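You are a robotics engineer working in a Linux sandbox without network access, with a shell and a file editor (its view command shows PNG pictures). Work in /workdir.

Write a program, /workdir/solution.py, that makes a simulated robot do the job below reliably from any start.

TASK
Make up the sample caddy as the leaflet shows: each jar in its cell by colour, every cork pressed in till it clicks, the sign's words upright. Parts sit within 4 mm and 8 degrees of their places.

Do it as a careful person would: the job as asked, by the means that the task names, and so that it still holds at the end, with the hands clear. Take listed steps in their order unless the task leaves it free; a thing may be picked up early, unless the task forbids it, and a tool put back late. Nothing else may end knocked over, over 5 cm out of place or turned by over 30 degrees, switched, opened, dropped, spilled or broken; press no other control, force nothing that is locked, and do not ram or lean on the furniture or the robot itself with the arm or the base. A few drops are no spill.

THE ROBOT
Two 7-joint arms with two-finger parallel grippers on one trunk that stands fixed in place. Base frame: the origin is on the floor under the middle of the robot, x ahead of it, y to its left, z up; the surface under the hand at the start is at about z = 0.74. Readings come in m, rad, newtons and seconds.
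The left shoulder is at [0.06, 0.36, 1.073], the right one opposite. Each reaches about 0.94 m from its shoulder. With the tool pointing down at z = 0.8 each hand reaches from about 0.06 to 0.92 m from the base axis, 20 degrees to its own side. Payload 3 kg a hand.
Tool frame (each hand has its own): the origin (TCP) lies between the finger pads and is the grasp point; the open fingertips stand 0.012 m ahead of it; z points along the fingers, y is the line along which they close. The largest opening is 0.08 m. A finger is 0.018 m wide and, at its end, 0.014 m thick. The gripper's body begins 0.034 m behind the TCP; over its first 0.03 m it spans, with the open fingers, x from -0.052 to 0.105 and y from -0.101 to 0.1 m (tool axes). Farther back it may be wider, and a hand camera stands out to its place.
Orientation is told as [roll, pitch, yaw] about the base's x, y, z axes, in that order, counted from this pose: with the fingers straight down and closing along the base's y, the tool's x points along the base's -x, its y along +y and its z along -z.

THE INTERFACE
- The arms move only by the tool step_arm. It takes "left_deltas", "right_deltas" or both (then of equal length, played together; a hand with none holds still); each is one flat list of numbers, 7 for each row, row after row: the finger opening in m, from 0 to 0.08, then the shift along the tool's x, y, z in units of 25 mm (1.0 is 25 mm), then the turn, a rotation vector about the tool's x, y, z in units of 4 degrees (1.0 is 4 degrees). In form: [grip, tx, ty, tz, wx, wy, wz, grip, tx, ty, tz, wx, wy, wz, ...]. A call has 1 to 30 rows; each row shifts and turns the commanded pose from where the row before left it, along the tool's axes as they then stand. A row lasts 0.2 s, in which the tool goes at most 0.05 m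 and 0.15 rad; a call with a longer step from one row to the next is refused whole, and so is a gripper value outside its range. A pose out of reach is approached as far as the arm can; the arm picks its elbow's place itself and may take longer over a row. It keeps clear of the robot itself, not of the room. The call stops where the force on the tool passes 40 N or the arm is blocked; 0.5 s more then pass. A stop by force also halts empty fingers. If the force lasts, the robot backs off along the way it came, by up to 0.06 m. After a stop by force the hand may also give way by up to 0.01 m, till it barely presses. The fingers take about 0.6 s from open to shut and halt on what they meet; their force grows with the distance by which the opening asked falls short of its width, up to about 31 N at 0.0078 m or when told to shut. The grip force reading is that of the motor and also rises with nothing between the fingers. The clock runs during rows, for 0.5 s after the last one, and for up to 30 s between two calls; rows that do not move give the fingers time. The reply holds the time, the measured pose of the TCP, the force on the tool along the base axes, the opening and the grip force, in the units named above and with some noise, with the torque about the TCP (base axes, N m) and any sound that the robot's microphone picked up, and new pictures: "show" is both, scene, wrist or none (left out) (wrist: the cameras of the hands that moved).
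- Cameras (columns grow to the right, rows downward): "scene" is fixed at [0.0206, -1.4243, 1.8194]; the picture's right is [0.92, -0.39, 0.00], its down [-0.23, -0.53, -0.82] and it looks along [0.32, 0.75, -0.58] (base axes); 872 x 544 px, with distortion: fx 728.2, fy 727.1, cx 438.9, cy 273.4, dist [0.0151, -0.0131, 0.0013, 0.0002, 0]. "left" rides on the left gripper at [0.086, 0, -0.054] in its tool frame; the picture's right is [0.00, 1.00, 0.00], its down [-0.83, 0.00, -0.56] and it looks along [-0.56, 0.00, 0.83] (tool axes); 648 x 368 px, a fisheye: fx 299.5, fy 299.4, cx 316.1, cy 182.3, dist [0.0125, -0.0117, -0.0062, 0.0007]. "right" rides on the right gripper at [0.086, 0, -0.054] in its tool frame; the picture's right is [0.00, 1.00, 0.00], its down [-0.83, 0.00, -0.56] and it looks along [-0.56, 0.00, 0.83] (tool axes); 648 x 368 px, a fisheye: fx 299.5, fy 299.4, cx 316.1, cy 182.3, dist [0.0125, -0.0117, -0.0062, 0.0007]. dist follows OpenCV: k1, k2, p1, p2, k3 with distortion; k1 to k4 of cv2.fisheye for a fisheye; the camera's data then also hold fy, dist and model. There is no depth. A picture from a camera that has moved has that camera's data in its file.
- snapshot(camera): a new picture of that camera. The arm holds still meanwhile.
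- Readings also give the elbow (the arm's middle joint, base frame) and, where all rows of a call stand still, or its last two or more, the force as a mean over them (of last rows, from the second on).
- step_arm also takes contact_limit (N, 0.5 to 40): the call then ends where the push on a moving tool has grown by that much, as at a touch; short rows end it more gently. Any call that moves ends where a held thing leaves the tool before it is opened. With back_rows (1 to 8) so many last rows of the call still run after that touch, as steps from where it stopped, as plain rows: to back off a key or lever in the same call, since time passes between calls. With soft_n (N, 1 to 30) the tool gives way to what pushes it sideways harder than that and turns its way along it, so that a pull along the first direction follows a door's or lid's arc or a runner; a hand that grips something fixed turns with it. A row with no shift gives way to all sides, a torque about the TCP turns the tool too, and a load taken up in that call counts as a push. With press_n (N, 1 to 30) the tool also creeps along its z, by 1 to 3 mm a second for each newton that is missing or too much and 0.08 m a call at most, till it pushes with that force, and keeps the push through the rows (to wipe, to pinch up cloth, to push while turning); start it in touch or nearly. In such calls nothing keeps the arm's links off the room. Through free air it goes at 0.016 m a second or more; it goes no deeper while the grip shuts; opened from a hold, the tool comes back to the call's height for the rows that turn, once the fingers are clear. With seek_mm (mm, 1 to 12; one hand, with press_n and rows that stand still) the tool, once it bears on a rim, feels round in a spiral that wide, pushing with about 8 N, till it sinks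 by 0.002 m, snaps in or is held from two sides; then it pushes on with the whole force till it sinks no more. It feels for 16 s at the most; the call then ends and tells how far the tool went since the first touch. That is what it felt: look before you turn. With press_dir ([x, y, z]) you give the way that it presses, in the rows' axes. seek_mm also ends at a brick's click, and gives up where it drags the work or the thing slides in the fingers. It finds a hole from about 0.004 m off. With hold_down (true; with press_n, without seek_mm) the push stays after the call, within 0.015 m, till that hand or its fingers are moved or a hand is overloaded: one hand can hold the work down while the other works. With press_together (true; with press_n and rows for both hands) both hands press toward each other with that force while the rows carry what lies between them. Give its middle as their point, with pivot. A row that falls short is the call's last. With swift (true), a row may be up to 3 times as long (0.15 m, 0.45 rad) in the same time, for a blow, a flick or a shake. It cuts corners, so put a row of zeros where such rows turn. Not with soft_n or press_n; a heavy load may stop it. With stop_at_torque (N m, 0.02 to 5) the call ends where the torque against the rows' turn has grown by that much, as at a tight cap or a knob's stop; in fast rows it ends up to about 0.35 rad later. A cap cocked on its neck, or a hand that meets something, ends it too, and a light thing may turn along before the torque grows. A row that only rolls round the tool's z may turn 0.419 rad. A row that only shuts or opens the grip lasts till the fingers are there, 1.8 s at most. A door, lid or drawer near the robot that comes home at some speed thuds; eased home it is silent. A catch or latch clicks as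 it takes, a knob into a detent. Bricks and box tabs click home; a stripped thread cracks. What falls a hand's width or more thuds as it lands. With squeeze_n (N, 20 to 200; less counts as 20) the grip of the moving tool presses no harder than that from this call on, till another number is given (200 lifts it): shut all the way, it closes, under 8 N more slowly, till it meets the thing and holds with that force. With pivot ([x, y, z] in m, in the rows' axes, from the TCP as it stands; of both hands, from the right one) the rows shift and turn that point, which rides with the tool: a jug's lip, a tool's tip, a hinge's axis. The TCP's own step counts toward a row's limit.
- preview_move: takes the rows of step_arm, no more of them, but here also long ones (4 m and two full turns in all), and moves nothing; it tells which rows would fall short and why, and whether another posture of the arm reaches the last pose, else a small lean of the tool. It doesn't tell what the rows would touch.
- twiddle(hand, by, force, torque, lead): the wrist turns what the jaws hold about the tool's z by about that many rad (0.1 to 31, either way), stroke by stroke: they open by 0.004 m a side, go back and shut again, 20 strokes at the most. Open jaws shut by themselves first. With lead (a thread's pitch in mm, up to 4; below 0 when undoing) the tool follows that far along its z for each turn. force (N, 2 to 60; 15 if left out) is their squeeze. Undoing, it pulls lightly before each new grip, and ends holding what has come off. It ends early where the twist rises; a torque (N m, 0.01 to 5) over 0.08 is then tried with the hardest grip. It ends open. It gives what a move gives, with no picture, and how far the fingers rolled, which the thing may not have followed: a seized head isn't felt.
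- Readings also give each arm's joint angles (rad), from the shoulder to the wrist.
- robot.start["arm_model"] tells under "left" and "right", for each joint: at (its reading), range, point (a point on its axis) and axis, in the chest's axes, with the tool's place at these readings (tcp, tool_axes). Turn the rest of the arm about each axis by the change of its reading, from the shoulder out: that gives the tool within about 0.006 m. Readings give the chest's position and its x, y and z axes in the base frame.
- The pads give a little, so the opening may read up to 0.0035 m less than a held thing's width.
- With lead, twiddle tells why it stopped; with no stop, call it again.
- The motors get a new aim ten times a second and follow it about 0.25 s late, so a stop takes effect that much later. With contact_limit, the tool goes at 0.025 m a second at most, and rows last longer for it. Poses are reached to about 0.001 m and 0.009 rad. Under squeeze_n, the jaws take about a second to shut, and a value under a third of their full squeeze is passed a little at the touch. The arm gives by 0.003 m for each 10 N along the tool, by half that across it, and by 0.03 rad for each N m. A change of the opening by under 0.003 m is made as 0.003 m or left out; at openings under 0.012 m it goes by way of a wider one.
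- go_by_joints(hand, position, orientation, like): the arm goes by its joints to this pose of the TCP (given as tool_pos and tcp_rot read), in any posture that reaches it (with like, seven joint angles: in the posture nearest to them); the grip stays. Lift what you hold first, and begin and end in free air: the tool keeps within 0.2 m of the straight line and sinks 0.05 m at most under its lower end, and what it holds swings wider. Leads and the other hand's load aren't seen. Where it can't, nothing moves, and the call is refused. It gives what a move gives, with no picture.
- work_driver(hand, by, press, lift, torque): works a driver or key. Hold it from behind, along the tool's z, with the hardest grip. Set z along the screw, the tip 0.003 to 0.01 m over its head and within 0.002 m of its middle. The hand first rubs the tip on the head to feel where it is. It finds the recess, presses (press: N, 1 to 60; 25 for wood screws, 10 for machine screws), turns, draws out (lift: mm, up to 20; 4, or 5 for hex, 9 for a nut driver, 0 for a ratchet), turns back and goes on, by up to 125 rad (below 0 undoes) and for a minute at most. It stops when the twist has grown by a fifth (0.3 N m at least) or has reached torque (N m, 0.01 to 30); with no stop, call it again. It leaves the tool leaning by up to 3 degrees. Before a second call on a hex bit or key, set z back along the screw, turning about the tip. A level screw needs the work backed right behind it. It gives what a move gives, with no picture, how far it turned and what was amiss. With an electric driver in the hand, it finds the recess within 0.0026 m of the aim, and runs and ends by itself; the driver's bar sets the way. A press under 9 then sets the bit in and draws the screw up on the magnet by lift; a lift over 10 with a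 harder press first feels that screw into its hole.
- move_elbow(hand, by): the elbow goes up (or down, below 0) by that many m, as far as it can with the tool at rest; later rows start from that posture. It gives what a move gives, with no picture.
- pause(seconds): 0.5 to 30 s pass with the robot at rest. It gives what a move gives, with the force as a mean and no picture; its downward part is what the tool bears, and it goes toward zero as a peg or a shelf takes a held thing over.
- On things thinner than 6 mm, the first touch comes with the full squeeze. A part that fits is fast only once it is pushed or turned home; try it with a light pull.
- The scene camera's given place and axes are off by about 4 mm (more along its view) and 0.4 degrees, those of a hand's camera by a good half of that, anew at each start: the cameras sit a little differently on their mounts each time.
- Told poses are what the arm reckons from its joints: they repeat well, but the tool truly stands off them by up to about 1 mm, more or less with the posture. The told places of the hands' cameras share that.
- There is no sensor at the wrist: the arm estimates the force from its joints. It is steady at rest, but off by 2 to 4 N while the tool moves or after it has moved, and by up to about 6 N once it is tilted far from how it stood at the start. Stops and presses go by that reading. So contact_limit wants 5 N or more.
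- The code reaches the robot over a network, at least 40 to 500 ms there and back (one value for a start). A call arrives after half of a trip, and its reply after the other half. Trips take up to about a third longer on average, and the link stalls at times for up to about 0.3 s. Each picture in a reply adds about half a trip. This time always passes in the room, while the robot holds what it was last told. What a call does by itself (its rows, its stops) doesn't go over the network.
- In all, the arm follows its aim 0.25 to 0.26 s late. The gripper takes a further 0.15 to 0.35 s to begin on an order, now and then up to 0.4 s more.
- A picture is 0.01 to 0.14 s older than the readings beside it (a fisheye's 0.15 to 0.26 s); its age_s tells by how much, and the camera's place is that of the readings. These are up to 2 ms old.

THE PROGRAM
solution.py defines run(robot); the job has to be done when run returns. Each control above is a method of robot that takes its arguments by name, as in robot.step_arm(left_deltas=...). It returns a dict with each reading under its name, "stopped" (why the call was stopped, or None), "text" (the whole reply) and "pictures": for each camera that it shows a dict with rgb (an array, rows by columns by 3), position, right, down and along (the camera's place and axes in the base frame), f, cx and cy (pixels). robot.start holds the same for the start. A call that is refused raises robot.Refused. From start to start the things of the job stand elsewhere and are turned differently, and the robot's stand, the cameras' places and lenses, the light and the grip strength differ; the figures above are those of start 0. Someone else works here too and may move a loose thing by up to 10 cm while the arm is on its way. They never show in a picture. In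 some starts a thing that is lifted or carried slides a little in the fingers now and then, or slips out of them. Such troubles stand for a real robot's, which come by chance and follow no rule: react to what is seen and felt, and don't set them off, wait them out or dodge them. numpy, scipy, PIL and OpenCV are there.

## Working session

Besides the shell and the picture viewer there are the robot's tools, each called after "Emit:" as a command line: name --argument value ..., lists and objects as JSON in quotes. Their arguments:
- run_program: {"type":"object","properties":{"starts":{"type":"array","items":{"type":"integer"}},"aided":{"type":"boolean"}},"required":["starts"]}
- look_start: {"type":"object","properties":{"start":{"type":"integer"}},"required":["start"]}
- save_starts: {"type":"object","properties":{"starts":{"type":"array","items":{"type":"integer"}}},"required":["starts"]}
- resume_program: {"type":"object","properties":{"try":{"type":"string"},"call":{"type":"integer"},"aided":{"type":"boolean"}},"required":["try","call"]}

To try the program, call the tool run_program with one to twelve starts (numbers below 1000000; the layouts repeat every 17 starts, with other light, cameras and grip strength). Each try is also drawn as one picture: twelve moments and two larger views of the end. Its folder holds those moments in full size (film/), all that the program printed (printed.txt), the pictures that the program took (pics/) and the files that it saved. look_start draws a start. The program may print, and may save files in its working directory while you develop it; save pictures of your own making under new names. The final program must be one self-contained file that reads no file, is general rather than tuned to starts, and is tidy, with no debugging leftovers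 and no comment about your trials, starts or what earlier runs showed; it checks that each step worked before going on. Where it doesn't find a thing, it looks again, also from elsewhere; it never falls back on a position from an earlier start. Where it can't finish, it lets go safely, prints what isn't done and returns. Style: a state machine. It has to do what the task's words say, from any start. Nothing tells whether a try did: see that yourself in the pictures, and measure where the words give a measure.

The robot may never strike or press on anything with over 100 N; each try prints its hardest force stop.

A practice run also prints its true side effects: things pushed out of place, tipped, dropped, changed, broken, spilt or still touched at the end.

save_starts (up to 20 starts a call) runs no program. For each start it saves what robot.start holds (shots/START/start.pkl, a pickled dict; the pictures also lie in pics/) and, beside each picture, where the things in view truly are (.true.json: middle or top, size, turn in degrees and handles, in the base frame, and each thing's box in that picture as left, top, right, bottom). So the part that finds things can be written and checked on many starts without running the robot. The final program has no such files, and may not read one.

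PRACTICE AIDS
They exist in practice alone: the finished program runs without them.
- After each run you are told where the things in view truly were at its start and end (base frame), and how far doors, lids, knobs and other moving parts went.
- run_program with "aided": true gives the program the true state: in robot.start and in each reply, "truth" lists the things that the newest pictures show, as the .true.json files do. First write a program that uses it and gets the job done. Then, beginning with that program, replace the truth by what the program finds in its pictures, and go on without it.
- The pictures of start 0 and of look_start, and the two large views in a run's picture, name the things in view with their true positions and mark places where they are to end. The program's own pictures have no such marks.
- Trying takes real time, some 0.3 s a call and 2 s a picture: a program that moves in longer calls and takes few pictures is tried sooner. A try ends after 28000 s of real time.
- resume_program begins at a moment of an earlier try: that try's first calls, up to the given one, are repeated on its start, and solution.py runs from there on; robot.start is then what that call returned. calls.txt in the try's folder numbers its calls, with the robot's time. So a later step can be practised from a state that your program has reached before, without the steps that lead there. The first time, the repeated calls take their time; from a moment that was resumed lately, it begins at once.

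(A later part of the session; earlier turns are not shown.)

```bash
cd /workdir; cat src/a_geom.py src/b_shapes.py src/c_parts.py
```

```text
"""Makes up the sample caddy as the leaflet shows it.

The job is a state machine (class Job): survey the table, bring the caddy within reach
of both arms, then put in the dividers, the jars, the corks, the spoon and the sign.
Things are found by laying their known edges over the pictures of the hand cameras.
Poses are 4 x 4 matrices in the base frame; lengths are in m, angles in degrees unless
they belong to a rotation vector or a joint.
"""
import collections
import contextlib
import copy
import enum
import functools
import itertools
import math

import cv2
import numpy as np
from scipy.optimize import minimize
from scipy.spatial.transform import Rotation

cv2.setNumThreads(1)


# ------------------------------------------------------------------ poses

X, Y, Z = np.eye(3)


def unit(vectors):
    vectors = np.asarray(vectors, float)
    return vectors / (np.linalg.norm(vectors, axis=-1, keepdims=True) + 1e-12)


def rotation(vector):
    return cv2.Rodrigues(np.asarray(vector, float))[0]


def rotation_vector(matrix):
    return Rotation.from_matrix(matrix).as_rotvec()


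def frame(position=(0, 0, 0), axes=np.eye(3)):
    pose = np.eye(4)
    pose[:3, :3], pose[:3, 3] = axes, position
    return pose


def shift(x, y, z):
    return frame((x, y, z))


def turn(axis, degrees):
    return frame(axes=rotation(np.asarray(axis) * math.radians(degrees)))


def inverse(pose):
    return frame(-pose[:3, :3].T @ pose[:3, 3], pose[:3, :3].T)


def apply(pose, points):
    return np.asarray(points, float) @ pose[:3, :3].T + pose[:3, 3]


def origin(pose):
    return pose[:3, 3]


def moved(pose, offset):
    return frame(origin(pose) + offset, pose[:3, :3])


def placed(pose, position):
    return frame(position, pose[:3, :3])


def levelled(pose, height):
    """The pose set flat at a height."""
    return shift(*origin(pose)[:2], height) @ turn(Z, heading(pose[:3, 0]))


def swing_between(a, b):
    """The least turn that takes one direction to another."""
    return turn(unit(np.cross(a, b)), angle(a, b))


def heading(vector):
    return math.degrees(math.atan2(vector[1], vector[0]))


def angle(a, b):
    return math.degrees(math.acos(np.clip(unit(a) @ unit(b), -1, 1)))


def wrapped(degrees):
    return (degrees + 180) % 360 - 180


def grid(reach, step):
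    """Offsets that fill a box of the given half sizes."""
    lines = [np.arange(-round(r / step), round(r / step) + 1) * step for r in reach]
    return np.stack(np.meshgrid(*lines, indexing="ij"), -1).reshape(-1, 3)


def tool_pose(position, yaw=0.0, lean=0.0, toward=0.0):
    """The fingers point down, turned by yaw, their tips then swung toward a heading."""
    swing = turn(Z, toward) @ turn(Y, -lean) @ turn(Z, -toward)
    return placed(swing @ turn(Z, yaw) @ turn(Y, 180), position)


# ------------------------------------------------------------------ shapes

def box(xs, ys, zs):
    return np.array([sorted(xs), sorted(ys), sorted(zs)], float).T


def path(*corners):
    return list(zip(corners, corners[1:]))


def rectangle(xs, ys, z):
    (x0, x1), (y0, y1) = xs, ys
    return path((x0, y0, z), (x1, y0, z), (x1, y1, z), (x0, y1, z), (x0, y0, z))


def box_edges(solid):
    """The top rim and the upright edges of a box that stands on something."""
    xs, ys, (bottom, top) = solid.T
    return rectangle(xs, ys, top) + [((x, y, bottom), (x, y, top)) for x in xs for y in ys]


def circle(x, y, z, radius):
    return path(*[(x + radius * math.cos(a), y + radius * math.sin(a), z)
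                  for a in np.linspace(0, 2 * math.pi, 17)])


def along_lines(lines, step):
    """Points spread over straight lines, and the direction of the line at each."""
    points, directions = [np.zeros((0, 3))], [np.zeros((0, 3))]
    for start, end in np.array(lines, float).reshape(-1, 2, 3):
        count = max(1, round(np.linalg.norm(end - start) / step))
        points.append(start + np.outer(np.arange(1, count + 1) / (count + 1), end - start))
        directions.append(np.tile(unit(end - start), (count, 1)))
    return np.vstack(points), np.vstack(directions)


class Blocks:
    """A shape made of boxes, with the straight edges that show in a picture."""

    def __init__(self, boxes, lines=(), step=0.005):
        self.boxes = np.array(boxes)
        self.points, self.directions = along_lines(lines, step)
        low, high = self.boxes[:, 0].min(0), self.boxes[:, 1].max(0)
        self.centre, self.radius = (low + high) / 2, np.linalg.norm(high - low) / 2

    def skin(self):
        wires = sum((box_edges(b) + rectangle(*b.T[:2], b[0, 2]) for b in self.boxes), [])
        return np.vstack([along_lines(wires, 0.012)[0], [start for start, _ in wires]])

    def outline(self, eye):
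        shown = ~self.hides(self.points, eye, -0.0002)
        return self.points[shown], self.directions[shown]

    def hides(self, points, eye, margin):
        rays = (eye - points)[:, None] + 1e-12
        low = (self.boxes[:, 0] - margin - points[:, None]) / rays
        high = (self.boxes[:, 1] + margin - points[:, None]) / rays
        enter, leave = np.minimum(low, high).max(2), np.maximum(low, high).min(2)
        return ((enter < leave) & (leave > 0) & (leave < 1)).any(1)

    def distance(self, points):
        out = np.maximum(self.boxes[:, 0] - points[:, None], points[:, None] - self.boxes[:, 1])
        return (np.linalg.norm(np.maximum(out, 0), axis=2) + np.minimum(out.max(2), 0)).min(1)


class Plate(Blocks):
    """A thin plate that stands on its long edge, along x; it shows its rim, or edge-on both faces."""

    def __init__(self, length, height, bevel=0.0):
        self.length, self.height = length, height
        super().__init__([box((-length / 2, length / 2), (-0.0015, 0.0015), (0, height))])
        self.centre = np.array([0, 0, height / 2])
        rim = path(*[(x * length / 2, 0, z * height)
                     for x, z in ((-1, 0), (1, 0), (1, 1), (-1, 1), (-1, 0))])
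        self.points, self.directions = along_lines(rim, 0.003)
        self.normals = np.cross(Y, self.directions)
        self.corners = Blocks(self.boxes, [((x, 0.001, max(z, bevel)), (x, -0.001, max(z, bevel)))
                                           for (x, _, z), _ in rim], 0.0002)

    def outline(self, eye):
        side = 0.0015 * Y * np.sign(eye[1])
        facing = ((eye - self.points) * self.normals).sum(1, keepdims=True) > 0
        points = self.points + np.where(facing, -side, side)
        if abs(eye[1]) > 0.01:
            return points, self.directions
        facing = facing[:, 0]
        corners, across = self.corners.outline(eye)
        return (np.vstack([self.points[facing] + 0.0015 * Y, self.points[facing] - 0.0015 * Y, corners]),
                np.vstack([self.directions[facing]] * 2 + [across]))


class Lathe:
    """A round shape about z, given by its profile and the rings (radius, height) that show."""

    def __init__(self, profile, rings, step=0.003):
        self.radii, self.heights = np.array(profile, float).T
        self.height, self.width = self.heights[-1], 2 * self.radii.max()
        self.centre = np.array([0, 0, self.height / 2])
        self.radius = math.hypot(self.height, self.width) / 2
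        flank, slope = along_lines(path(*[(r, 0, z) for r, z in profile]), step)
        steep = slope[:, 2] > 0.6
        self.flank, self.slope = flank[steep], slope[steep]
        spots = np.array([(r, z, a) for r, z in rings
                          for a in np.arange(0, 2 * math.pi - 1e-6, 2 * math.pi / round(5 * r / step))])
        r, z, a = spots.T
        self.points = np.c_[r * np.cos(a), r * np.sin(a), z]
        self.directions = np.c_[-np.sin(a), np.cos(a), 0 * a]
        self.skin = np.array([start for r, z in profile for start, _ in circle(0, 0, z, r)])

    def outline(self, eye):
        (r, _, z), (dr, _, dz) = self.flank.T, self.slope.T
        cosine = (r + dr / dz * (eye[2] - z)) / (math.hypot(eye[0], eye[1]) + 1e-9)
        r, z, dr, dz, cosine = (np.tile(v[abs(cosine) < 0.9], 2) for v in (r, z, dr, dz, cosine))
        a = math.atan2(eye[1], eye[0]) + np.arccos(cosine) * np.repeat([1, -1], len(r) // 2)
        points = np.vstack([self.points, np.c_[r * np.cos(a), r * np.sin(a), z]])
        directions = np.vstack([self.directions, np.c_[dr * np.cos(a), dr * np.sin(a), dz]])
        shown = ~self.hides(points, eye, -0.0003)
        return points[shown], directions[shown]

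    def hides(self, points, eye, margin):
        rays = unit(eye - points)
        nearest = ((self.centre - points) * rays).sum(1, keepdims=True)
        steps = np.maximum(nearest - self.radius, 0) + self.radius * np.linspace(0.04, 2, 20)
        probes = points[:, None] + steps[..., None] * rays[:, None]
        return (self.distance(probes) < margin).any(1)

    def distance(self, points):
        z = points[..., 2]
        out = np.hypot(points[..., 0], points[..., 1]) - np.interp(z, self.heights, self.radii)
        beyond = np.maximum(-z, z - self.height)
        return np.where((out > 0) & (beyond > 0), np.hypot(out, beyond), np.maximum(out, beyond))


def gap(body, others):
    """The least distance between a (shape, pose) pair and other such pairs, 0.05 m at most."""
    shape, pose = body
    least = 0.05
    for other, other_pose in others:
        relative = inverse(pose) @ other_pose
        if shape.distance(apply(relative, other.centre)[None])[0] < other.radius + least:
            least = min(least, shape.distance(apply(relative, other.skin)).min(),
                        other.distance(apply(inverse(relative), shape.skin)).min())
    return least


# ------------------------------------------------------------------ the things of the job

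TABLE = 0.740
BOARD = 0.748

# The caddy's frame lies on the table under its middle: x toward the spoon, y toward the sign.
CADDY_FLOOR, CADDY_TOP = 0.014, 0.044
CAVITY_X, CAVITY_Y = (-0.088, 0.056), (-0.055, 0.040)
CAVITY_MIDDLE = (-0.016, -0.0075)
CELL_PITCH = 0.049
SLOT_MIDDLE = (-0.016, 0.056)
SPOON_HOLE = (0.080, -0.0075)

# The leaflet's view from above: (column from the spoon's end, row from the sign's side).
CELLS = {"red": (0, 0), "yellow": (1, 0), "green": (2, 0),
         "blue": (0, 1), "orange": (1, 1), "purple": (2, 1)}

LEAFLET_LEAN = 28
TABLE_COLOUR = (60, 81, 66)

# Middle and half width of the hue in degrees, then the ranges of saturation and value.
COLOURS = {
    "red": (1, 12, (0.50, 1), (0.12, 1)),
    "orange": (23, 8, (0.68, 1), (0.25, 1)),
    "yellow": (49, 10, (0.62, 1), (0.20, 1)),
    "green": (118, 22, (0.39, 1), (0.10, 1)),
    "blue": (222, 18, (0.35, 1), (0.12, 1)),
    "purple": (277, 28, (0.22, 1), (0.10, 1)),
    "tan": (34, 12, (0.20, 0.66), (0.25, 1)),
    "wood": (29, 14, (0.28, 0.8), (0.10, 1)),
    "table": (137, 40, (0.13, 0.45), (0.08, 1)),
    "white": (0, 180, (0, 0.2), (0.3, 1)),
    "dark": (0, 180, (0, 0.35), (0, 0.22)),
}


def caddy_shape():
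    xs, ys, up = (-0.098, 0.098), (-0.065, 0.065), (0, CADDY_TOP)
    walls = [box(xs, ys, (0, CADDY_FLOOR))]
    walls += [box(xs, pair, up) for pair in zip(ys, CAVITY_Y)]
    walls += [box(pair, ys, up) for pair in zip(xs, CAVITY_X)]
    (x, y), half = SLOT_MIDDLE, np.array([-1, 1])
    lines = rectangle(xs, ys, CADDY_TOP) + rectangle(CAVITY_X, CAVITY_Y, CADDY_TOP)
    lines += rectangle(x + 0.0655 * half, y + 0.0019 * half, CADDY_TOP)
    lines += rectangle(CAVITY_X, CAVITY_Y, CADDY_FLOOR) + circle(*SPOON_HOLE, CADDY_TOP, 0.0055)
    return Blocks(walls, lines)


def rack_shape():
    """The rack's frame lies on its board under the sign, with the axes of the plates."""
    rails = [box((-0.083, 0.083), (y - 0.009, y + 0.009), (0, height))
             for y, height in ((0, 0.025), (-0.045, 0.012), (-0.09, 0.012), (-0.135, 0.012))]
    solids = rails + [box((0.133, 0.167), (-0.067, -0.033), (0, 0.025))]
    board = box((-0.10, 0.20), (-0.305, 0.025), (TABLE - BOARD, 0))
    return Blocks(solids + [board], sum(map(box_edges, solids + [board]), []), 0.008)


def leaflet_shape():
    """The sheet's rim, its printed border and the easel's foot; the frame leans with it, at its lower left corner."""
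    lines = [((0, y, 0), apply(turn(Y, -LEAFLET_LEAN), (0.12, y, 0))) for y in (0, -0.42)]
    for inset in (0, 0.01):
        lines += path((0, -inset, 0.3), (0, -inset, inset), (0, inset - 0.42, inset), (0, inset - 0.42, 0.3))
    return Blocks([box((0, 0.25), (-0.42, 0), (0, 0.42))], lines, 0.008)


@functools.lru_cache(maxsize=None)
def hand_shape(opening_mm):
    """The fingers, the gripper's body, its camera and the wrist, in the tool frame."""
    solids = [box((-0.034, 0.034), (-0.103, 0.103), (-0.11, -0.034)),
              box((0.034, 0.105), (-0.02, 0.02), (-0.08, -0.036)),
              box((-0.052, 0.052), (-0.052, 0.052), (-0.26, -0.055))]
    for side in (-1, 1):
        for across, zs in (((0, 0.0145), (-0.007, 0.012)), ((0.004, 0.023), (-0.014, -0.003)),
                           ((0.010, 0.036), (-0.034, -0.011))):
            solids.append(box((-0.009, 0.009), side * (np.add(across, opening_mm / 2000)), zs))
    return Blocks(solids)


CADDY = caddy_shape()
RACK = rack_shape()
JAR_BOARD = Blocks([RACK.boxes[-1]], box_edges(RACK.boxes[-1]), 0.008)
LEAFLET = leaflet_shape()
LONG_DIVIDER = Plate(0.151, 0.040, 0.002)
SHORT_DIVIDER = Plate(0.102, 0.040, 0.002)
DIVIDERS = (LONG_DIVIDER, SHORT_DIVIDER)
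SIGN = Plate(0.130, 0.115)
JAR = Lathe([(0.0198, 0), (0.0213, 0.002), (0.0213, 0.0405), (0.0155, 0.0465), (0.0155, 0.060)],
            [(0.0208, 0.0005), (0.0155, 0.060), (0.0123, 0.060)])
CORK = Lathe([(0.0112, 0), (0.012, 0.009), (0.016, 0.0091), (0.016, 0.0215), (0.0147, 0.023)],
             [(0.0112, 0), (0.0158, 0.0091), (0.0155, 0.0225)], 0.0025)
SPOON = Lathe([(0.002, 0), (0.005, 0.004), (0.005, 0.075), (0.012, 0.085), (0.012, 0.099), (0.003, 0.109)],
              [(0.003, 0.001)])
ON_JAR = shift(0, 0, 0.051)
FINGERTIPS = 0.012
PLATE_WIDTHS = (0.001, 0.005)

# The leans from upright at which round things come to rest.
TILTS = {JAR: (0, 20, 90), CORK: (0, 20, 62, 92, 180)}

# How near to its seat the hand takes a part at most, and how near shows that the part has gone in.
DEPTHS = {LONG_DIVIDER: (0.0, 0.010), SHORT_DIVIDER: (0.016, 0.019), JAR: (-0.001, 0.012),
          CORK: (0.0, 0.0055), SPOON: (-0.002, 0.005), SIGN: (-0.002, 0.005)}
```

```bash
cd /workdir; cat src/d_vision.py src/e_find.py
```

```text
# ------------------------------------------------------------------ seeing

PIXEL = 0.001


def sample(image, pixels, method=cv2.INTER_LINEAR):
    """An image's values at pixels given as an array of rows by columns by two."""
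    return cv2.remap(image, np.ascontiguousarray(pixels, np.float32), None, method)


def white_balance(picture):
    """The gains that give the table top, which fills much of the picture, its known colour."""
    pixels = cv2.blur(np.asarray(picture["rgb"], np.float32), (5, 5))[::4, ::4].reshape(-1, 3)
    casts = np.log(pixels[(pixels[:, 1] > 25) & (pixels[:, 1] < 170)] / TABLE_COLOUR + 0.01)
    casts -= casts[:, 1:2]
    cast = np.zeros(3)
    for reach in (0.18, 0.12, 0.08, 0.06):
        alike = np.linalg.norm(casts - cast, axis=1) < reach
        cast = np.median(casts[alike], axis=0) if alike.sum() > 100 else cast
    return np.exp(-cast).astype(np.float32)


class View:
    """One picture of a hand camera. `blockers` are the (shape, pose) pairs of the hands and their loads."""

    def __init__(self, picture, mount, gains, blockers):
        self.picture, self.rgb, self.gains = picture, np.asarray(picture["rgb"]), gains
        axes = Rotation.from_matrix(np.array([picture[k] for k in ("right", "down", "along")]).T)
        self.told = frame(picture["position"], axes.as_matrix())
        self.camera = self.told @ mount
        self.focal = np.array([picture["f"], picture["fy"]])
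        self.middle = np.array([picture["cx"], picture["cy"]])
        self.distortion = picture["dist"]
        self.blockers = blockers

    @property
    def eye(self):
        return origin(self.camera)

    def shrunk(self, point):
        """The picture with pixels that span a millimetre at a point, in which rounded edges look crisp."""
        scale = min(1.0, np.linalg.norm(point - self.eye) / (PIXEL * self.focal[0]))
        (f, fy), (cx, cy) = self.focal * scale, (self.middle + 0.5) * scale - 0.5
        rgb = cv2.resize(self.rgb, None, fx=scale, fy=scale, interpolation=cv2.INTER_AREA)
        return View(dict(self.picture, rgb=rgb, f=f, fy=fy, cx=cx, cy=cy),
                    inverse(self.told) @ self.camera, self.gains, self.blockers)

    def project(self, points):
        local = (points - self.eye) @ self.camera[:3, :3]
        out = np.hypot(local[..., 0], local[..., 1]) + 1e-12
        off_axis = np.minimum(np.arctan2(out, local[..., 2]), 1.3)
        bent = off_axis * np.polyval([*self.distortion[::-1], 1], off_axis ** 2)
        return local[..., :2] * (bent / out)[..., None] * self.focal + self.middle

    def linearised(self, points):
        """The pixels of points, and how they move with a shift (point, base axis, pixel axis)."""
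        pixels = self.project(points[:, None] + np.vstack([np.zeros(3), 1e-4 * np.eye(3)]))
        return pixels[:, 0], (pixels[:, 1:] - pixels[:, :1]) / 1e-4

    def shows(self, points, others=(), own=None):
        """Which points lie in the lens's circle with no hand or other thing before them."""
        half = np.array(self.rgb.shape[1::-1]) / 2
        off = self.project(points) - half
        shown = (abs(off) < half - 4).all(1) & (np.linalg.norm(off, axis=1) < 0.93 * half[0])
        blockers = [(shape, pose) for shape, pose in self.blockers if shape is not own]
        for things, margin in ((blockers, 0.002), (others, 0.0)):
            for shape, pose in things:
                if shown.any():
                    back = inverse(pose)
                    shown[shown] = ~shape.hides(apply(back, points[shown]), apply(back, self.eye), margin)
        return shown

    def edges_of(self, shape, pose, others=()):
        """The shape's visible edge points, with pixels, pixel shifts and normals in the picture."""
        points, directions = shape.outline(apply(inverse(pose), self.eye))
        points, directions = apply(pose, points), directions @ pose[:3, :3].T
        shown = self.shows(points, others, shape)
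        pixels, shifts = self.linearised(points[shown])
        along = unit(np.einsum("pa,pab->pb", directions[shown], shifts))
        return points[shown], pixels, shifts, np.c_[-along[:, 1], along[:, 0]]

    def smooth(self):
        return cv2.GaussianBlur(self.rgb * self.gains, (0, 0), 0.7)

    def edge_field(self):
        """Cosine and sine of twice the gradient's direction, fading where the picture is flat."""
        light = np.log(self.smooth + 25)
        dx, dy = (cv2.Sobel(light, -1, *order, scale=1 / 8) for order in ((1, 0), (0, 1)))
        tensor = np.dstack([(dx * dx).sum(2), (dy * dy).sum(2), (dx * dy).sum(2)])
        xx, yy, xy = cv2.split(cv2.GaussianBlur(tensor, (0, 0), 0.7))
        return np.dstack([xx - yy, 2 * xy]) / (xx + yy + 0.018 ** 2)[..., None]

    def has_colour(self, points, colour):
        middle, width, saturation, value = COLOURS[colour]
        found = sample(self.smooth, self.project(points)) / 255
        h, s, v = cv2.split(cv2.cvtColor(found, cv2.COLOR_RGB2HSV))
        return ((abs(wrapped(h - middle)) <= width) & (s >= saturation[0]) & (s <= saturation[1])
                & (v >= value[0]) & (v <= value[1]))

    def edge_strength(self, points):
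        strength = cv2.GaussianBlur(np.linalg.norm(self.edge_field, axis=2), (0, 0), 2)
        return sample(strength, self.project(points))

    def nearest_edges(self, pixels, normals, reach):
        """How far along its normal the picture's edge lies from each pixel, and its contrast."""
        steps = np.arange(-reach - 1.5, reach + 1.6, 0.25)
        profile = sample(self.smooth, pixels[:, None] + normals[:, None] * steps[:, None], cv2.INTER_CUBIC)
        contrast = np.linalg.norm(profile[:, 6:] - profile[:, :-6], axis=2)
        before, here, after = contrast[:, :-2], contrast[:, 1:-1], contrast[:, 2:]
        steps = steps[4:-4]
        merit = np.sqrt(here) * np.exp(-0.5 * (steps / reach) ** 2) * (here >= before) * (here > after)
        pick = np.arange(len(pixels)), merit.argmax(1)
        bend = np.minimum(before[pick] - 2 * here[pick] + after[pick], -1e-6)
        return steps[pick[1]] + 0.125 * (before[pick] - after[pick]) / bend, here[pick] * (merit[pick] > 0)


def match(shape, pose, views, offsets=np.zeros((1, 3)), others=()):
    """How well the pictures show the shape's edges, from 0 to 1, for each offset of the pose."""
    total, count = np.zeros(len(offsets)), 0
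    for view in views:
        _, pixels, shifts, normals = view.edges_of(shape, pose, others)
        if len(pixels):
            spots = pixels + (offsets @ shifts.transpose(1, 0, 2).reshape(3, -1)).reshape(len(offsets), -1, 2)
            wanted = np.c_[normals[:, 0] ** 2 - normals[:, 1] ** 2, 2 * normals.prod(1)]
            total += sample(view.edge_field, spots).reshape(len(offsets), -1) @ wanted.ravel()
            count += len(pixels)
    return total / (count + 10)


def search(shape, poses, views, offsets, others=()):
    """The best (match, pose) among the poses, each tried at all the offsets."""
    best = -1.0, poses[0]
    for pose in poses:
        scores = match(shape, pose, views, offsets, others)
        if scores.max() > best[0]:
            best = scores.max(), moved(pose, offsets[scores.argmax()])
    return best


def edge_equations(shape, pose, view, others, reach):
    """Points, pixel misses and the misses' gradients, weighted against stray edges."""
    points, pixels, shifts, normals = view.edges_of(shape, pose, others)
    if not len(points):
        return points, np.zeros(0), points
    miss, contrast = view.nearest_edges(pixels, normals, reach)
    weight = np.clip(contrast / 25 - 0.15, 0, 1) / np.sqrt(1 + (miss / (0.3 * reach)) ** 2) / reach
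    return points, miss * weight, np.einsum("pab,pb->pa", shifts, normals) * weight[:, None]


def turned(shape, pose, axis, degrees):
    middle = frame(apply(pose, shape.centre))
    return middle @ turn(axis, degrees) @ inverse(middle) @ pose


def twisted(pose, about, twist):
    """The pose after a shift and a turn that are given in the frame `about`."""
    return about @ frame(twist[:3], rotation(twist[3:])) @ inverse(about) @ pose


def twist_rows(points, gradients, about):
    axes = about[:3, :3]
    return np.hstack([gradients @ axes, np.cross(points - origin(about), gradients) @ axes])


def fit(shape, pose, views, freedom, axes=np.eye(3), others=(), reaches=(4, 3, 2, 2, 1.5, 1.5)):
    """Lays the shape's edges on those of the pictures.

    `freedom` tells how far the shape may shift along and turn about `axes`.
    """
    spread = np.r_[freedom[:3], np.radians(freedom[3:])]
    start, gone = pose, np.zeros(6)
    about = frame(apply(pose, shape.centre), axes)
    for reach in reaches:
        points, misses, gradients = (np.concatenate(part) for part in zip(
            *(edge_equations(shape, pose, view, others, reach) for view in views)))
        rows = twist_rows(points, gradients, about) * spread
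        gone += np.linalg.solve(rows.T @ rows + np.eye(6), rows.T @ misses - gone)
        pose = twisted(start, about, gone * spread)
    return pose


def fit_mount(shape, pose, views):
    """How a camera sits off its told place, from its pictures of one shape that lies flat."""
    spread = np.r_[0.004, 0.004, 0, 0, 0, 0.05, [0.003] * 3, [0.005] * 3]
    start, about, gone = pose, frame(origin(pose)), np.zeros(12)
    for view in views:
        view.camera = view.told
    poses = [turned(shape, pose, Z, degrees) for degrees in (-1, 0, 1)]
    offsets = [origin(search(shape, poses, [view], grid([0.009] * 3, 0.001))[1]) - origin(pose) for view in views]
    rows = np.vstack([np.c_[X, Y, -view.told[:3, :3]] for view in views])
    shifts = [0, 1, 6, 7, 8]
    gone[shifts] = np.linalg.lstsq(rows, np.concatenate(offsets), rcond=None)[0] / spread[shifts]
    for reach in (6, 4, 3, 2, 2, 1.5, 1.5, 1.5):
        pose = twisted(start, about, (gone * spread)[:6])
        mount = twisted(np.eye(4), np.eye(4), (gone * spread)[6:])
        rows, misses = [], []
        for view in views:
            view.camera = view.told @ mount
            points, miss, gradients = edge_equations(shape, pose, view, (), reach)
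            rows.append(np.hstack([twist_rows(points, gradients, about),
                                   -twist_rows(points, gradients, view.camera)]) * spread)
            misses.append(miss)
        rows = np.vstack(rows)
        gone += np.linalg.solve(rows.T @ rows + np.eye(12), rows.T @ np.concatenate(misses) - gone)
    return mount, pose


def ground_map(views, measure, height, area):
    """Spots 5 mm apart over an area (x0, x1, y0, y1), and a measure's mean over the pictures."""
    xs, ys = np.arange(*area[:2], 0.005), np.arange(*area[2:], 0.005)
    spots = np.stack(np.meshgrid(xs, ys, [height], indexing="ij"), -1)[:, :, 0]
    votes, weights = np.zeros(spots.shape[:2]), np.zeros(spots.shape[:2])
    for view in views:
        steepness = unit(view.eye - spots)[..., 2]
        weight = steepness ** 4 * (steepness > 0.55)
        weight[weight > 0] *= view.shows(spots[weight > 0])
        votes += weight * measure(view, spots)
        weights += weight
    return spots, votes / (weights + 0.01)


def colour_map(views, colour, height, area):
    return ground_map(views, lambda view, spots: view.has_colour(spots, colour), height, area)


def peaks(spots, share, size, count, least):
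    """The spots about which a patch of that size is richest, the best first."""
    share = cv2.GaussianBlur(share, (0, 0), size / 0.015)
    found = []
    while len(found) < count and share.max() > least:
        found.append(spots.reshape(-1, 3)[share.argmax()])
        share[np.linalg.norm(spots - found[-1], axis=2) < size] = 0
    return found


def best_views(views, point, count=3):
    """The pictures that show a point from nearest by."""
    around = point + grid((0.02, 0.02, 0), 0.02)
    merit = [view.shows(around).mean() / np.linalg.norm(view.eye - point) ** 2 for view in views]
    return [views[i] for i in np.argsort(merit)[::-1][:count] if merit[i] >= 0.3 * max(merit)]


# ------------------------------------------------------------------ finding things

FLAT = np.array([0.004, 0.004, 0, 0, 0, 3])
ROUND_MATCH = 0.48


def best(findings):
    """The best of some (match, pose) pairs."""
    return max(findings, key=lambda each: each[0], default=(0.0, None))


def centred(shape, pose, spot):
    """The pose, shifted level so that the shape's middle comes over the spot."""
    return moved(pose, (spot - apply(pose, shape.centre)) * (1, 1, 0))


def settle(shape, pose, views, reach, turns=(0,), others=(), freedom=FLAT):
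    """Looks for a shape that rests near a pose; gives (match, pose)."""
    poses = [turned(shape, pose, Z, degrees) for degrees in turns]
    offsets = grid((reach, reach, 0), np.clip(reach / 8, 0.001, 0.003))
    pose = fit(shape, search(shape, poses, views, offsets, others)[1], views, freedom, others=others)
    return match(shape, pose, views, others=others)[0], pose


def scan(shape, pose, views):
    """Looks for a flat-lying shape that has been pushed away from a pose."""
    offsets = grid((0.03, 0.03, 0), 0.003)
    rough = best(search(shape, [moved(turned(shape, pose, Z, degrees), tile) for degrees in range(-30, 31, 5)],
                        views, offsets) for tile in grid((0.12, 0.12, 0), 0.06) if np.linalg.norm(tile) < 0.15)
    return settle(shape, rough[1], views, 0.004, (-2, 0, 2))


def find_caddy(views, area):
    """The caddy is looked for about dark patches amid wood, which could be its floor."""
    spots, dark = colour_map(views, "dark", TABLE + CADDY_FLOOR, area)
    wood = cv2.GaussianBlur(colour_map(views, "wood", TABLE + CADDY_TOP, area)[1], (0, 0), 8)
    bare = colour_map(views, "table", TABLE + CADDY_FLOOR, area)[1]
    found = (0.0, None)
    for spot in peaks(spots, dark * wood * (1 - 0.7 * bare), 0.06, 6, 0.005):
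        near = best_views(views, spot)
        poses = [shift(*spot[:2], TABLE) @ turn(Z, yaw) @ shift(*np.negative(CAVITY_MIDDLE), 0)
                 for yaw in range(0, 360, 5)]
        rough = search(CADDY, poses, near, grid((0.036, 0.036, 0), 0.003))[1]
        found = best([found, settle(CADDY, rough, near, 0.004, (-2, 0, 2))])
        if found[0] > 0.6:
            break
    return found


def find_boards(views, area):
    """The rack and the jars' board, each as (match, pose), from the large tan patches."""
    boards = []
    for spot in peaks(*colour_map(views, "tan", BOARD, area), 0.25, 2, 0.3):
        near = best_views(views, spot)
        facing = centred(JAR_BOARD, shift(*spot) @ turn(Z, -90), spot)
        score, pose = settle(JAR_BOARD, facing, near, 0.054, range(-30, 31, 3))
        boards.append((settle(RACK, pose, near, 0.006, (-1, 0, 1)), (score, pose)))
    boards.sort(key=lambda each: each[1][0] - each[0][0])
    return best(rack for rack, _ in boards[:1]), best(board for _, board in boards[1:])


def find_table(views):
    """The part of the table that the job is on, as (x0, x1, y0, y1)."""
    spots, bare = colour_map(views, "table", TABLE, (0.30, 0.80, -0.75, 0.85))
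    ys = spots[0, bare.mean(0) > 0.3, 1]
    return (0.24, 1.0, ys[0], ys[-1]) if len(ys) > 100 else None


def room_shape(area):
    """What the hands must keep off: the table and what stands at its ends."""
    right, left = area[2:]
    return Blocks([box((0.2, 1.3), (right, left), (0.6, TABLE)),
                   box((-0.6, 1.3), (left, left + 0.3), (0, 1.8)),
                   box((0.2, 1.3), (right - 0.5, right), (0.6, 0.86))])


def find_leaflet(views, area, behind, others):
    """The leaflet leans back on its easel; its foot is the white band beyond x = behind."""
    spots, white = colour_map(views, "white", TABLE + 0.004, (behind, behind + 0.06, area[2] + 0.1, area[3] - 0.1))
    band = (white > 0.5).sum(0) >= 2
    band &= np.convolve(band, np.ones(16))[:len(band)] > 10
    if band.sum() < 12:
        return 0.0, None
    foot = np.median(spots[(white > 0.5).argmax(0)[band], 0, 0])
    corner = shift(foot, spots[0, band, 1].max(), TABLE)
    return settle(LEAFLET, corner @ turn(Y, LEAFLET_LEAN), views, 0.024, others=others)


def resting_poses(shape, tilt, ground=TABLE):
    """The ways in which a round thing may rest at a tilt."""
    poses = [turn(Z, yaw) @ turn(Y, tilt) for yaw in range(0, 360, 360 if tilt % 180 == 0 else 45 if tilt < 45 else 20)]
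    return [moved(pose, Z * (ground - apply(pose, shape.skin)[:, 2].min())) for pose in poses]


def find_round(shape, spot, views, reach, others=(), grounds=(TABLE, BOARD)):
    """Looks for a jar or a cork about a spot, however it rests; leaning is taken as less likely."""
    small, offsets = [view.shrunk(spot) for view in views], grid((reach, reach, 0), 0.002)
    found = []
    for tilt, ground in itertools.product(TILTS[shape], grounds):
        rough = [search(shape, [centred(shape, pose, spot)], small, offsets, others)
                 for pose in resting_poses(shape, tilt, ground)]
        freedom = np.array([0.003, 0.003, 0.001] + [3 if tilt % 180 else 0.3] * 2 + [8])
        for _, pose in sorted(rough, key=lambda each: -each[0])[:2]:
            pose = fit(shape, pose, small, freedom, others=others, reaches=(3, 2, 1.5))
            pose = search(shape, [pose], views, grid([0.001] * 3, 0.0005), others)[1]
            pose = fit(shape, pose, views, freedom, others=others, reaches=(3, 2, 1.5))
            found.append((match(shape, pose, views, others=others)[0] - 0.08 * (tilt == 20), pose))
    return best(found)


def find_jar(colour, views, area, others=()):
    """A jar is looked for about the patches of its colour."""
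    found = (0.0, None)
    for spot in peaks(*colour_map(views, colour, TABLE + 0.035, area), 0.05, 6, 0.12):
        near = best_views(views, spot)
        score, pose = find_round(JAR, spot, near, 0.016, others)
        if colour_share(JAR, pose, near, colour) > 0.3:
            found = best([found, (score, pose)])
        if found[0] > 0.55:
            break
    return found


def colour_share(shape, pose, views, colour):
    """How much of a round thing's core has the colour in the pictures."""
    core = apply(pose, shape.centre + grid((shape.width / 3, shape.width / 3, shape.height / 2.5), 0.005))
    seen = np.concatenate([view.has_colour(core[None], colour)[0, view.shows(core)] for view in views])
    return seen.sum() / (len(seen) + 1)


def find_corks(views, area, others=()):
    """Corks are looked for wherever the pictures are tan and not plain; the best come first."""
    height = TABLE + 0.017
    spots, tan = colour_map(views, "tan", height, area)
    busy = ground_map(views, View.edge_strength, height, area)[1]
    likely = (cv2.blur(tan, (3, 3)) > 0.5) & (cv2.blur(busy, (7, 7)) > 0.12)
    for shape, pose in others:
        likely[likely] = shape.distance(apply(inverse(pose), spots[likely] + 0.002 * Z)) > 0.008
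    offsets = np.vstack([grid((0.02, 0.02, 0), 0.0025) + Z * lift for lift in (0, 0.008)])
    poses = resting_poses(CORK, 0) + resting_poses(CORK, 90)[::2]
    rough = []
    for row, column in np.unique(np.argwhere(likely) // 8, axis=0):
        spot = spots[0, 0] + np.array([8 * row + 3.5, 8 * column + 3.5, 0]) * 0.005
        rough.append(search(CORK, [centred(CORK, pose, spot) for pose in poses], best_views(views, spot), offsets, others))
    corks = []
    for score, pose in distinct(rough)[:12]:
        spot = apply(pose, CORK.centre)
        near = best_views(views, spot)
        score, pose = find_round(CORK, spot, near, 0.008, others)
        if colour_share(CORK, pose, near, "tan") > 0.5 and gap((CORK, pose), others) > -0.005:
            corks.append((score, pose))
    return distinct(corks)


def distinct(corks):
    """Of (match, pose) pairs that overlap only the best is kept."""
    kept = []
    for score, pose in sorted(corks, key=lambda each: -each[0]):
        if all(np.linalg.norm(apply(pose, CORK.centre) - apply(other, CORK.centre)) > 0.028 for _, other in kept):
            kept.append((score, pose))
    return kept
```

```bash
cd /workdir; cat src/f_arm.py src/g_plan.py
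```

```text
# ------------------------------------------------------------------ the robot

SWIVELS = (0, 0.3, -0.3, 0.6, -0.6)
STILL_ROWS = 3


class Trouble(Exception):
    """A step did not work out."""


class Thing:
    """Something on the table; `sure` is false while it has to be looked for."""

    def __init__(self, name, shape, pose=None):
        self.name, self.shape, self.pose = name, shape, pose
        self.sure = pose is not None

    @property
    def body(self):
        return self.shape, self.pose

    @property
    def centre(self):
        return apply(self.pose, self.shape.centre)

    def seen_at(self, pose):
        self.pose, self.sure = pose, True

    def missed(self, why):
        self.sure = False
        return Trouble(f"the {self.name} {why}")


class Chain:
    """An arm's joints, as the robot describes them. The third joint's angle is called the swivel."""

    # Balls that cover the forearm: how far each lies from the elbow toward the wrist, and their radii.
    SHARES, RADII = np.array([0, 0.5, 1]), np.array([0.13, 0.105, 0.09])

    def __init__(self, model, chest):
        self.points, self.axes = apply(chest, model["point"]), unit(model["axis"]) @ chest[:3, :3].T
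        self.rest, (self.low, self.high) = np.array(model["at"]), np.transpose(model["range"])
        self.tool = chest @ frame(model["tcp"], np.transpose(model["tool_axes"]))

    def forward(self, joints):
        """The tool's pose, and a point and a direction for each joint's axis."""
        pose, points, axes = np.eye(4), [], []
        for point, axis, change in zip(self.points, self.axes, joints - self.rest):
            points.append(apply(pose, point))
            axes.append(pose[:3, :3] @ axis)
            swing = rotation(axis * change)
            pose = pose @ frame(point - swing @ point, swing)
        return pose @ self.tool, np.array(points), np.array(axes)

    def solve(self, target, joints, swivel=None, rounds=8):
        """The joints that reach a pose by the least change, with a given swivel if any."""
        for _ in range(rounds):
            pose, points, axes = self.forward(joints)
            miss = np.r_[origin(target) - origin(pose), rotation_vector(target[:3, :3] @ pose[:3, :3].T)]
            slopes = np.hstack([np.cross(axes, origin(pose) - points), axes]).T
            if swivel is not None:
                slopes, miss = np.vstack([slopes, np.eye(7)[2]]), np.r_[miss, swivel - joints[2]]
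            if abs(miss).max() < 0.001:
                break
            change = slopes.T @ np.linalg.solve(slopes @ slopes.T + 1e-4 * np.eye(len(miss)), miss)
            joints = joints + change / max(1, abs(change).max() / 0.4)
        return joints

    def track(self, way, joints, swivel=None):
        return [joints := self.solve(pose, joints, swivel, 3) for pose in way]

    def strain(self, way, postures, obstacles):
        """Zero while the arm gets to each pose with its forearm free and its joints at ease; 1 is too much."""
        poses, points, _ = map(np.array, zip(*map(self.forward, postures)))
        postures = np.array(postures)
        balls = (points[:, 3:4] + self.SHARES[:, None] * (points[:, 4:5] - points[:, 3:4])).reshape(-1, 3)
        overlap = max((self.RADII - shape.distance(apply(inverse(pose), balls)).reshape(-1, 3)).max()
                      for shape, pose in obstacles)
        spare = np.minimum(postures - self.low, self.high - postures).min()
        miss = np.linalg.norm(poses[:, :3, 3] - np.array(way)[:, :3, 3], axis=1).max()
        return (max(0, overlap / 0.02) + np.clip(1 - spare / 0.15, 0, 3) / 3 + max(0, miss / 0.015 - 0.2)
                + np.clip(abs(postures[:, 2]).max() - 0.7, 0, 0.5))


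class Rig:
    """Both arms, the robot's latest reply, and whether a click has been heard."""

    def __init__(self, robot):
        self.robot, self.reply = robot, robot.start
        self.left, self.right = Arm(self, "left"), Arm(self, "right")
        self.arms = (self.left, self.right)
        self.clicked = False

    def other(self, arm):
        return self.left if arm is self.right else self.right

    def call(self, control, ways, **options):
        """Makes one call that takes arms along their ways, and takes note of what came of it."""
        try:
            self.reply = control(**options)
        except self.robot.Refused as refusal:
            raise Trouble(str(refusal)) from refusal
        self.clicked |= any(sound in self.reply["text"].partition("heard:")[2] for sound in ("snap", "click"))
        for arm, way in ways.items():
            arm.follow(way, pressing="press_n" in options)
        for arm in self.arms:
            arm.check_load()

    def play(self, ways, look=False, **options):
        """Takes arms through their lists of poses, a row for each; gives the new views, if any."""
        count = max(map(len, ways.values())) + STILL_ROWS * look
        ways = {arm: way + way[-1:] * (count - len(way)) for arm, way in ways.items()}
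        for first in range(0, count, 30):
            parts = {arm: way[first:first + 30] for arm, way in ways.items()}
            rows = {f"{arm.side}_deltas": arm.rows(part) for arm, part in parts.items()}
            if look and first + 30 >= count:
                options["show"] = "wrist"
            self.call(self.robot.step_arm, parts, **rows, **options)
            if self.reply["stopped"]:
                break
        return [self.view(arm) for arm in ways if "show" in options]

    def view(self, arm):
        loads = [each.load.body for each in self.arms if each.load]
        return View(self.reply["pictures"][arm.side], arm.mount, arm.gains, [each.hand for each in self.arms] + loads)

    def travel(self, routes, look=False, step=0.04):
        """Moves arms through free air, each by way of its own list of poses."""
        views = self.play({arm: arm.way([arm.aim] + route, step) for arm, route in routes.items()}, look)
        if self.reply["stopped"]:
            raise Trouble(self.reply["stopped"])
        for arm, route in routes.items():
            if np.linalg.norm(origin(arm.pose) - origin(route[-1])) > 0.025:
                raise Trouble(f"the {arm.side} hand fell short of its aim")
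        return views


class Arm:
    """One arm: its readings, the pose it was last told (`aim`), and what it holds.

    `hold` is the load's pose in the tool frame.
    """

    def __init__(self, rig, side):
        self.rig, self.side = rig, side
        self.outward = 1 if side == "left" else -1
        chest = frame(rig.reply["chest position"], np.transpose(rig.reply["chest axes"]))
        self.chain = Chain(rig.reply["arm_model"][side], chest)
        self.shoulder = self.chain.points[0]
        self.aim, self.opening = self.pose, 0.08
        self.mount, self.gains = np.eye(4), white_balance(rig.reply["pictures"][side])
        self.load, self.hold, self.held_width = None, None, None
        self.first_view = View(rig.reply["pictures"][side], self.mount, self.gains, [])
        self.camera_in_tool = inverse(self.pose) @ self.first_view.told

    @property
    def pose(self):
        axes = Rotation.from_euler("xyz", self.rig.reply[f"{self.side}_tcp_rot"]).as_matrix()
        return frame(self.rig.reply[f"{self.side}_tool_pos"], axes) @ turn(Y, 180)

    @property
    def joints(self):
        return np.array(self.rig.reply[f"{self.side}_joint angles"])

    @property
    def width(self):
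        return self.rig.reply[f"{self.side}_gripper_width"]

    @property
    def hand(self):
        return hand_shape(round(1000 * self.width)), self.pose

    def bodies(self, pose, opening=None):
        """The hand and its load as they would be with the tool at a pose."""
        hand = hand_shape(round(1000 * (self.width if opening is None else opening))), pose
        return [hand] + ([(self.load.shape, pose @ self.hold)] if self.load else [])

    def imagined_view(self, pose, blockers):
        view = copy.copy(self.first_view)
        view.camera, view.blockers = pose @ self.camera_in_tool, self.bodies(pose) + blockers
        return view

    # ---- reach

    def attitude(self, pose):
        """The tool's swing from straight down and its yaw (rad), the yaw as the wrist can turn to it."""
        swing = swing_between(-Z, pose[:3, 2])[:3, :3]
        middle = heading(swing.T @ self.wrist(pose)[1]) - 45 * self.outward
        return np.r_[rotation_vector(swing)[:2], math.radians(middle + self.wrist_turn(pose))]

    def wrist(self, pose):
        """The wrist's place from the shoulder, and the way from it to the tool's axis."""
        along = pose[:3, 2]
        flange = origin(pose) - 0.207 * along - self.shoulder
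        out = unit(flange - along * (flange @ along))
        return flange - 0.088 * out, out

    def stretch(self, pose):
        """How far the wrist is from the shoulder; the straight arm spans 0.72 m."""
        return np.linalg.norm(self.wrist(pose)[0])

    def wrist_turn(self, pose):
        """About how far the last joint stands from the middle of its range."""
        return wrapped(heading(-self.wrist(pose)[1] @ pose[:3, :3]) + 45 * self.outward)

    def reaches(self, *poses):
        """A quick test of reach; `fits` is the thorough one."""
        return all(0.26 < self.stretch(pose) < 0.716 and abs(self.wrist_turn(pose)) < 152 for pose in poses)

    def fits(self, pose, obstacles):
        way = self.way([self.chain.tool, pose], 0.1, 0.3)
        postures = (self.chain.track(way + [pose], self.chain.rest, swivel)[-1:] for swivel in (None, *SWIVELS))
        return any(self.chain.strain([pose], posture, obstacles) < 0.05 for posture in postures)

    def strain(self, route, obstacles, swivel=None):
        """The strain along a route, if the arm takes the given swivel at its first pose."""
        way = self.way(route)
        joints = self.chain.solve(route[0], self.chain.solve(route[0], self.joints), swivel)
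        return self.chain.strain(way, self.chain.track(way, joints), obstacles)

    def effort(self, pose):
        return np.linalg.norm(self.attitude(pose) - self.attitude(self.aim))

    # ---- moves

    def way(self, route, step=0.04, swing=0.125):
        """A pose for each row, straight from the first pose of the route through the others."""
        poses = []
        for start, end in zip(route, route[1:]):
            before, after = (np.r_[origin(pose), self.attitude(pose)] for pose in (start, end))
            change = after - before
            count = math.ceil(max(np.linalg.norm(change[:3]) / step, np.linalg.norm(change[3:]) / swing, 0.1))
            for x, y, z, swing_x, swing_y, yaw in np.linspace(before, after, count + 1)[1:]:
                poses.append(frame((x, y, z), rotation((swing_x, swing_y, 0)) @ rotation(Z * yaw)) @ turn(Y, 180))
        return poses

    def rows(self, way):
        steps = [inverse(before) @ after for before, after in zip([self.aim] + way, way)]
        return [float(value) for step in steps for value in
                (self.opening, *origin(step) / 0.025, *np.degrees(rotation_vector(step[:3, :3])) / 4)]

    def follow(self, way, pressing):
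        """Brings the aim up to date after a call. A press shifts it unseen, which shows in the next free move."""
        reply, pose = self.rig.reply, self.pose
        if "commanded pose is now the measured" in reply["text"]:
            self.aim = pose
        elif reply["stopped"]:
            spots = [placed(end, origin(start) + share * (origin(end) - origin(start)))
                     for start, end in zip([self.aim] + way, way) for share in np.linspace(0, 1, 21)]
            self.aim = min(spots, key=lambda spot: np.linalg.norm(origin(spot) - origin(pose))
                           + 0.1 * np.linalg.norm(spot[:3, :3] - pose[:3, :3]))
        else:
            self.aim = way[-1]
        if not pressing and np.linalg.norm(reply[f"{self.side}_ft_force"]) < 6:
            if np.linalg.norm(origin(pose) - origin(self.aim)) > 0.0018:
                self.aim = placed(self.aim, origin(pose))
            if np.linalg.norm(rotation_vector(pose[:3, :3].T @ self.aim[:3, :3])) > 0.012:
                self.aim = placed(pose, origin(self.aim))

    def go(self, *route, look=False, step=0.04):
        return self.rig.travel({self: list(route)}, look, step)

    def creep(self, target, limit=9, step=0.01):
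        """Goes slowly to a pose and tells whether it got there without a touch."""
        self.rig.play({self: self.way([self.aim, target], step)}, contact_limit=limit)
        return not self.rig.reply["stopped"]

    def steer(self, target):
        """Moves by the measured miss, which is finer than aiming at the target itself."""
        swing = target[:3, :3] @ self.pose[:3, :3].T
        if np.linalg.norm(rotation_vector(swing)) < 0.004:
            swing = np.eye(3)
        self.go(frame(origin(self.aim) + origin(target) - origin(self.pose), swing @ self.aim[:3, :3]))

    def press(self, force, rows=2, **options):
        """Presses straight down."""
        down = [float(value) for value in self.aim[:3, :3].T @ -Z]
        self.rig.play({self: [self.aim] * rows}, press_n=force, press_dir=down, **options)

    def swivel_to(self, swivel):
        """Swings the elbow round, in steps so small that the tool stays where it is."""
        aim, start = self.aim, self.joints[2]
        orientation = Rotation.from_matrix((aim @ turn(Y, 180))[:3, :3]).as_euler("xyz")
        for value in np.linspace(start, swivel, math.ceil(abs(swivel - start) / 0.45) + 1)[1:]:
            like = self.chain.solve(aim, self.joints, value)
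            self.rig.call(self.rig.robot.go_by_joints, {self: [aim]}, hand=self.side, position=origin(aim).tolist(),
                          orientation=orientation.tolist(), like=like.tolist())

    # ---- the fingers

    def jaws(self, opening):
        """Opens or shuts the fingers; a jolt halts them, so after one they are told again."""
        self.opening = opening
        self.rig.play({self: [self.aim]})
        if self.rig.reply["stopped"]:
            self.rig.play({self: [self.aim]})

    def take(self, thing, hold):
        self.load, self.hold, self.held_width = thing, hold, self.width
        thing.seen_at(self.pose @ hold)

    def check_load(self):
        if self.load:
            self.load.pose = self.pose @ self.hold
            if self.width < 0.4 * self.held_width:
                lost, self.load = self.load, None
                raise lost.missed("has slipped out of the fingers")

    def release(self, opening):
        self.load = None
        self.jaws(opening)


# ------------------------------------------------------------------ planning

# The ways to sweep the table: the near and the far x, the height, the yaw and the lean.
SWEEPS = ((0.455, 0.70, 1.0, 0, 12), (0.44, 0.66, 1.03, 0, 25), (0.52, 0.72, 1.0, 35, 12), (0.52, 0.72, 1.0, -35, 12))
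STANDING_TILTS = (0, 5, 10, 15, 20, 24)


def face_grip(point, flip, tilt=0):
    """A tool pose in a thing's frame that closes along its y; tilt above 0 lifts the camera."""
    return frame(point) @ turn(Z, flip) @ turn(Y, 180 + tilt)


def sign_grip(outward):
    """Each hand takes its own end of the sign's top edge and leans away from the other."""
    return face_grip((-0.03 * outward, 0, SIGN.height - 0.008), 90 - 90 * outward, -30)


def spun_like(pose, model):
    """A round thing's pose, turned about its own axis so that it lies as much like the model as it can."""
    return placed(swing_between(model[:3, 2], pose[:3, 2]) @ model, origin(pose))


def backed(pose, distance=0.06):
    return pose @ shift(0, 0, -distance)


def looking_at(point, yaw, distance, steep=27):
    """A tool pose whose camera has the point in its free middle, `steep` degrees off the vertical."""
    pose = tool_pose(point, yaw, steep - 27, yaw)
    return pose @ turn(Y, -27) @ shift(0, 0, -distance) @ turn(Y, 27) @ shift(-0.086, 0, 0.054)


def lowest(bodies):
    return min(apply(pose, shape.skin)[:, 2].min() for shape, pose in bodies)


def centred_hold(shape, hold):
    """Where a thing comes to lie once the pads have closed on it from both sides."""
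    grip_point = apply(inverse(hold), np.zeros(3))
    if shape not in (JAR, CORK):
        anchor, now = grip_point * (1, 0, 1), hold[:3, 1]
        wanted = Y * np.sign(now[1])
    elif by_its_ends(inverse(hold)):
        anchor, now = shape.centre, hold[:3, 2]
        wanted = Y * np.sign(now[1])
    else:
        anchor, now = grip_point * Z, hold[:3, 2]
        wanted = now * (1, 0, 1)
    about = frame(apply(hold, anchor))
    hold = about @ swing_between(now, wanted) @ inverse(about) @ hold
    return moved(hold, -Y * apply(hold, anchor)[1])


def round_grips(shape, pose):
    """Tool poses, in its own frame, that take a jar or a cork; the plainest first."""
    lean, top_side = angle(pose[:3, 2], Z), heading(pose[2, :3])
    if lean < 40:
        top = shape.height - 0.0015 * (shape is CORK)
        return [face_grip((0, 0, top - 0.00006 * abs(tilt)), spin, tilt)
                for tilt in (0, 10, -10, 20, -20, 30, 40, 47, 52) for spin in range(0, 360, 10)]
    if lean > 140:
        return [face_grip(shape.centre, spin, 180 + tilt) for tilt in (45, 35, 20) for spin in range(0, 360, 15)]
    waist, backs = ((0, 0, 0.030), (-0.002, 0.002)) if shape is JAR else ((0, 0, 0.016), (0.002, 0.005))
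    across = [face_grip(waist, roll, lean - slant) @ turn(Z, flip) for roll in (0, 15, -15, 30, -30)
              for slant in (45, 35, 25, 50, 10, 0, -15, -30, -45) for flip in (0, 180)]
    by_ends = [face_grip(shape.centre, roll, 90) @ turn(Z, flip)
               for roll in (0, 15, -15, 30, -30, 45, -45) for flip in (90, -90)]
    return [backed(turn(Z, top_side) @ grip, back) for grip in across + by_ends for back in backs]


def by_its_ends(grip):
    return abs(grip[2, 1]) > 0.7


def bent_grip(grip, changes):
    """A grip on a round thing after three turns and two shifts, each from -1 to 1 of what the pads forgive."""
    slack = 20 if by_its_ends(grip) else 9
    return grip @ frame(axes=rotation(np.radians(changes[:3] * (slack, 12, slack)))) @ shift(
        0.004 * changes[3], 0, -0.004 * changes[4])


def setting_pose(shape, hold, tilt):
    """The tool's pose that rests a round load at a tilt on the origin, with the least lean of the hand."""
    axis = (turn(Y, 180) @ hold)[:3, 2]
    tool = turn(unit(np.cross(axis, Z)), angle(axis, Z) - tilt) @ turn(Y, 180)
    return moved(tool, -apply(tool @ hold, shape.centre) * (1, 1, 0) - Z * lowest([(shape, tool @ hold)]))


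def can_stand(shape, grip):
    """Whether a grip lets the hand set a round thing down so nearly upright that it falls on its foot."""
    tool = setting_pose(shape, inverse(grip), STANDING_TILTS[-1])
    return lowest([(hand_shape(50), tool)]) > 0.004


def width_in(shape, grip):
    """The opening that just goes round a thing."""
    return 2 * abs(apply(inverse(grip), shape.skin)[:, 1]).max()


def free_spots(views, area, half_sizes, wanted):
    """Spots of bare table with that much room about them, the nearest to the wanted one first."""
    spots, bare = colour_map(views, "table", TABLE + 0.008, area)
    window = np.ones([2 * round(size / 0.005) + 1 for size in half_sizes], np.uint8)
    solid = cv2.medianBlur((bare > 0.5).astype(np.uint8), 3)
    free = spots[cv2.erode(solid, window, borderValue=0) > 0] * (1, 1, 0) + TABLE * Z
    return free[np.argsort(np.linalg.norm(free[:, :2] - wanted, axis=1))]
```

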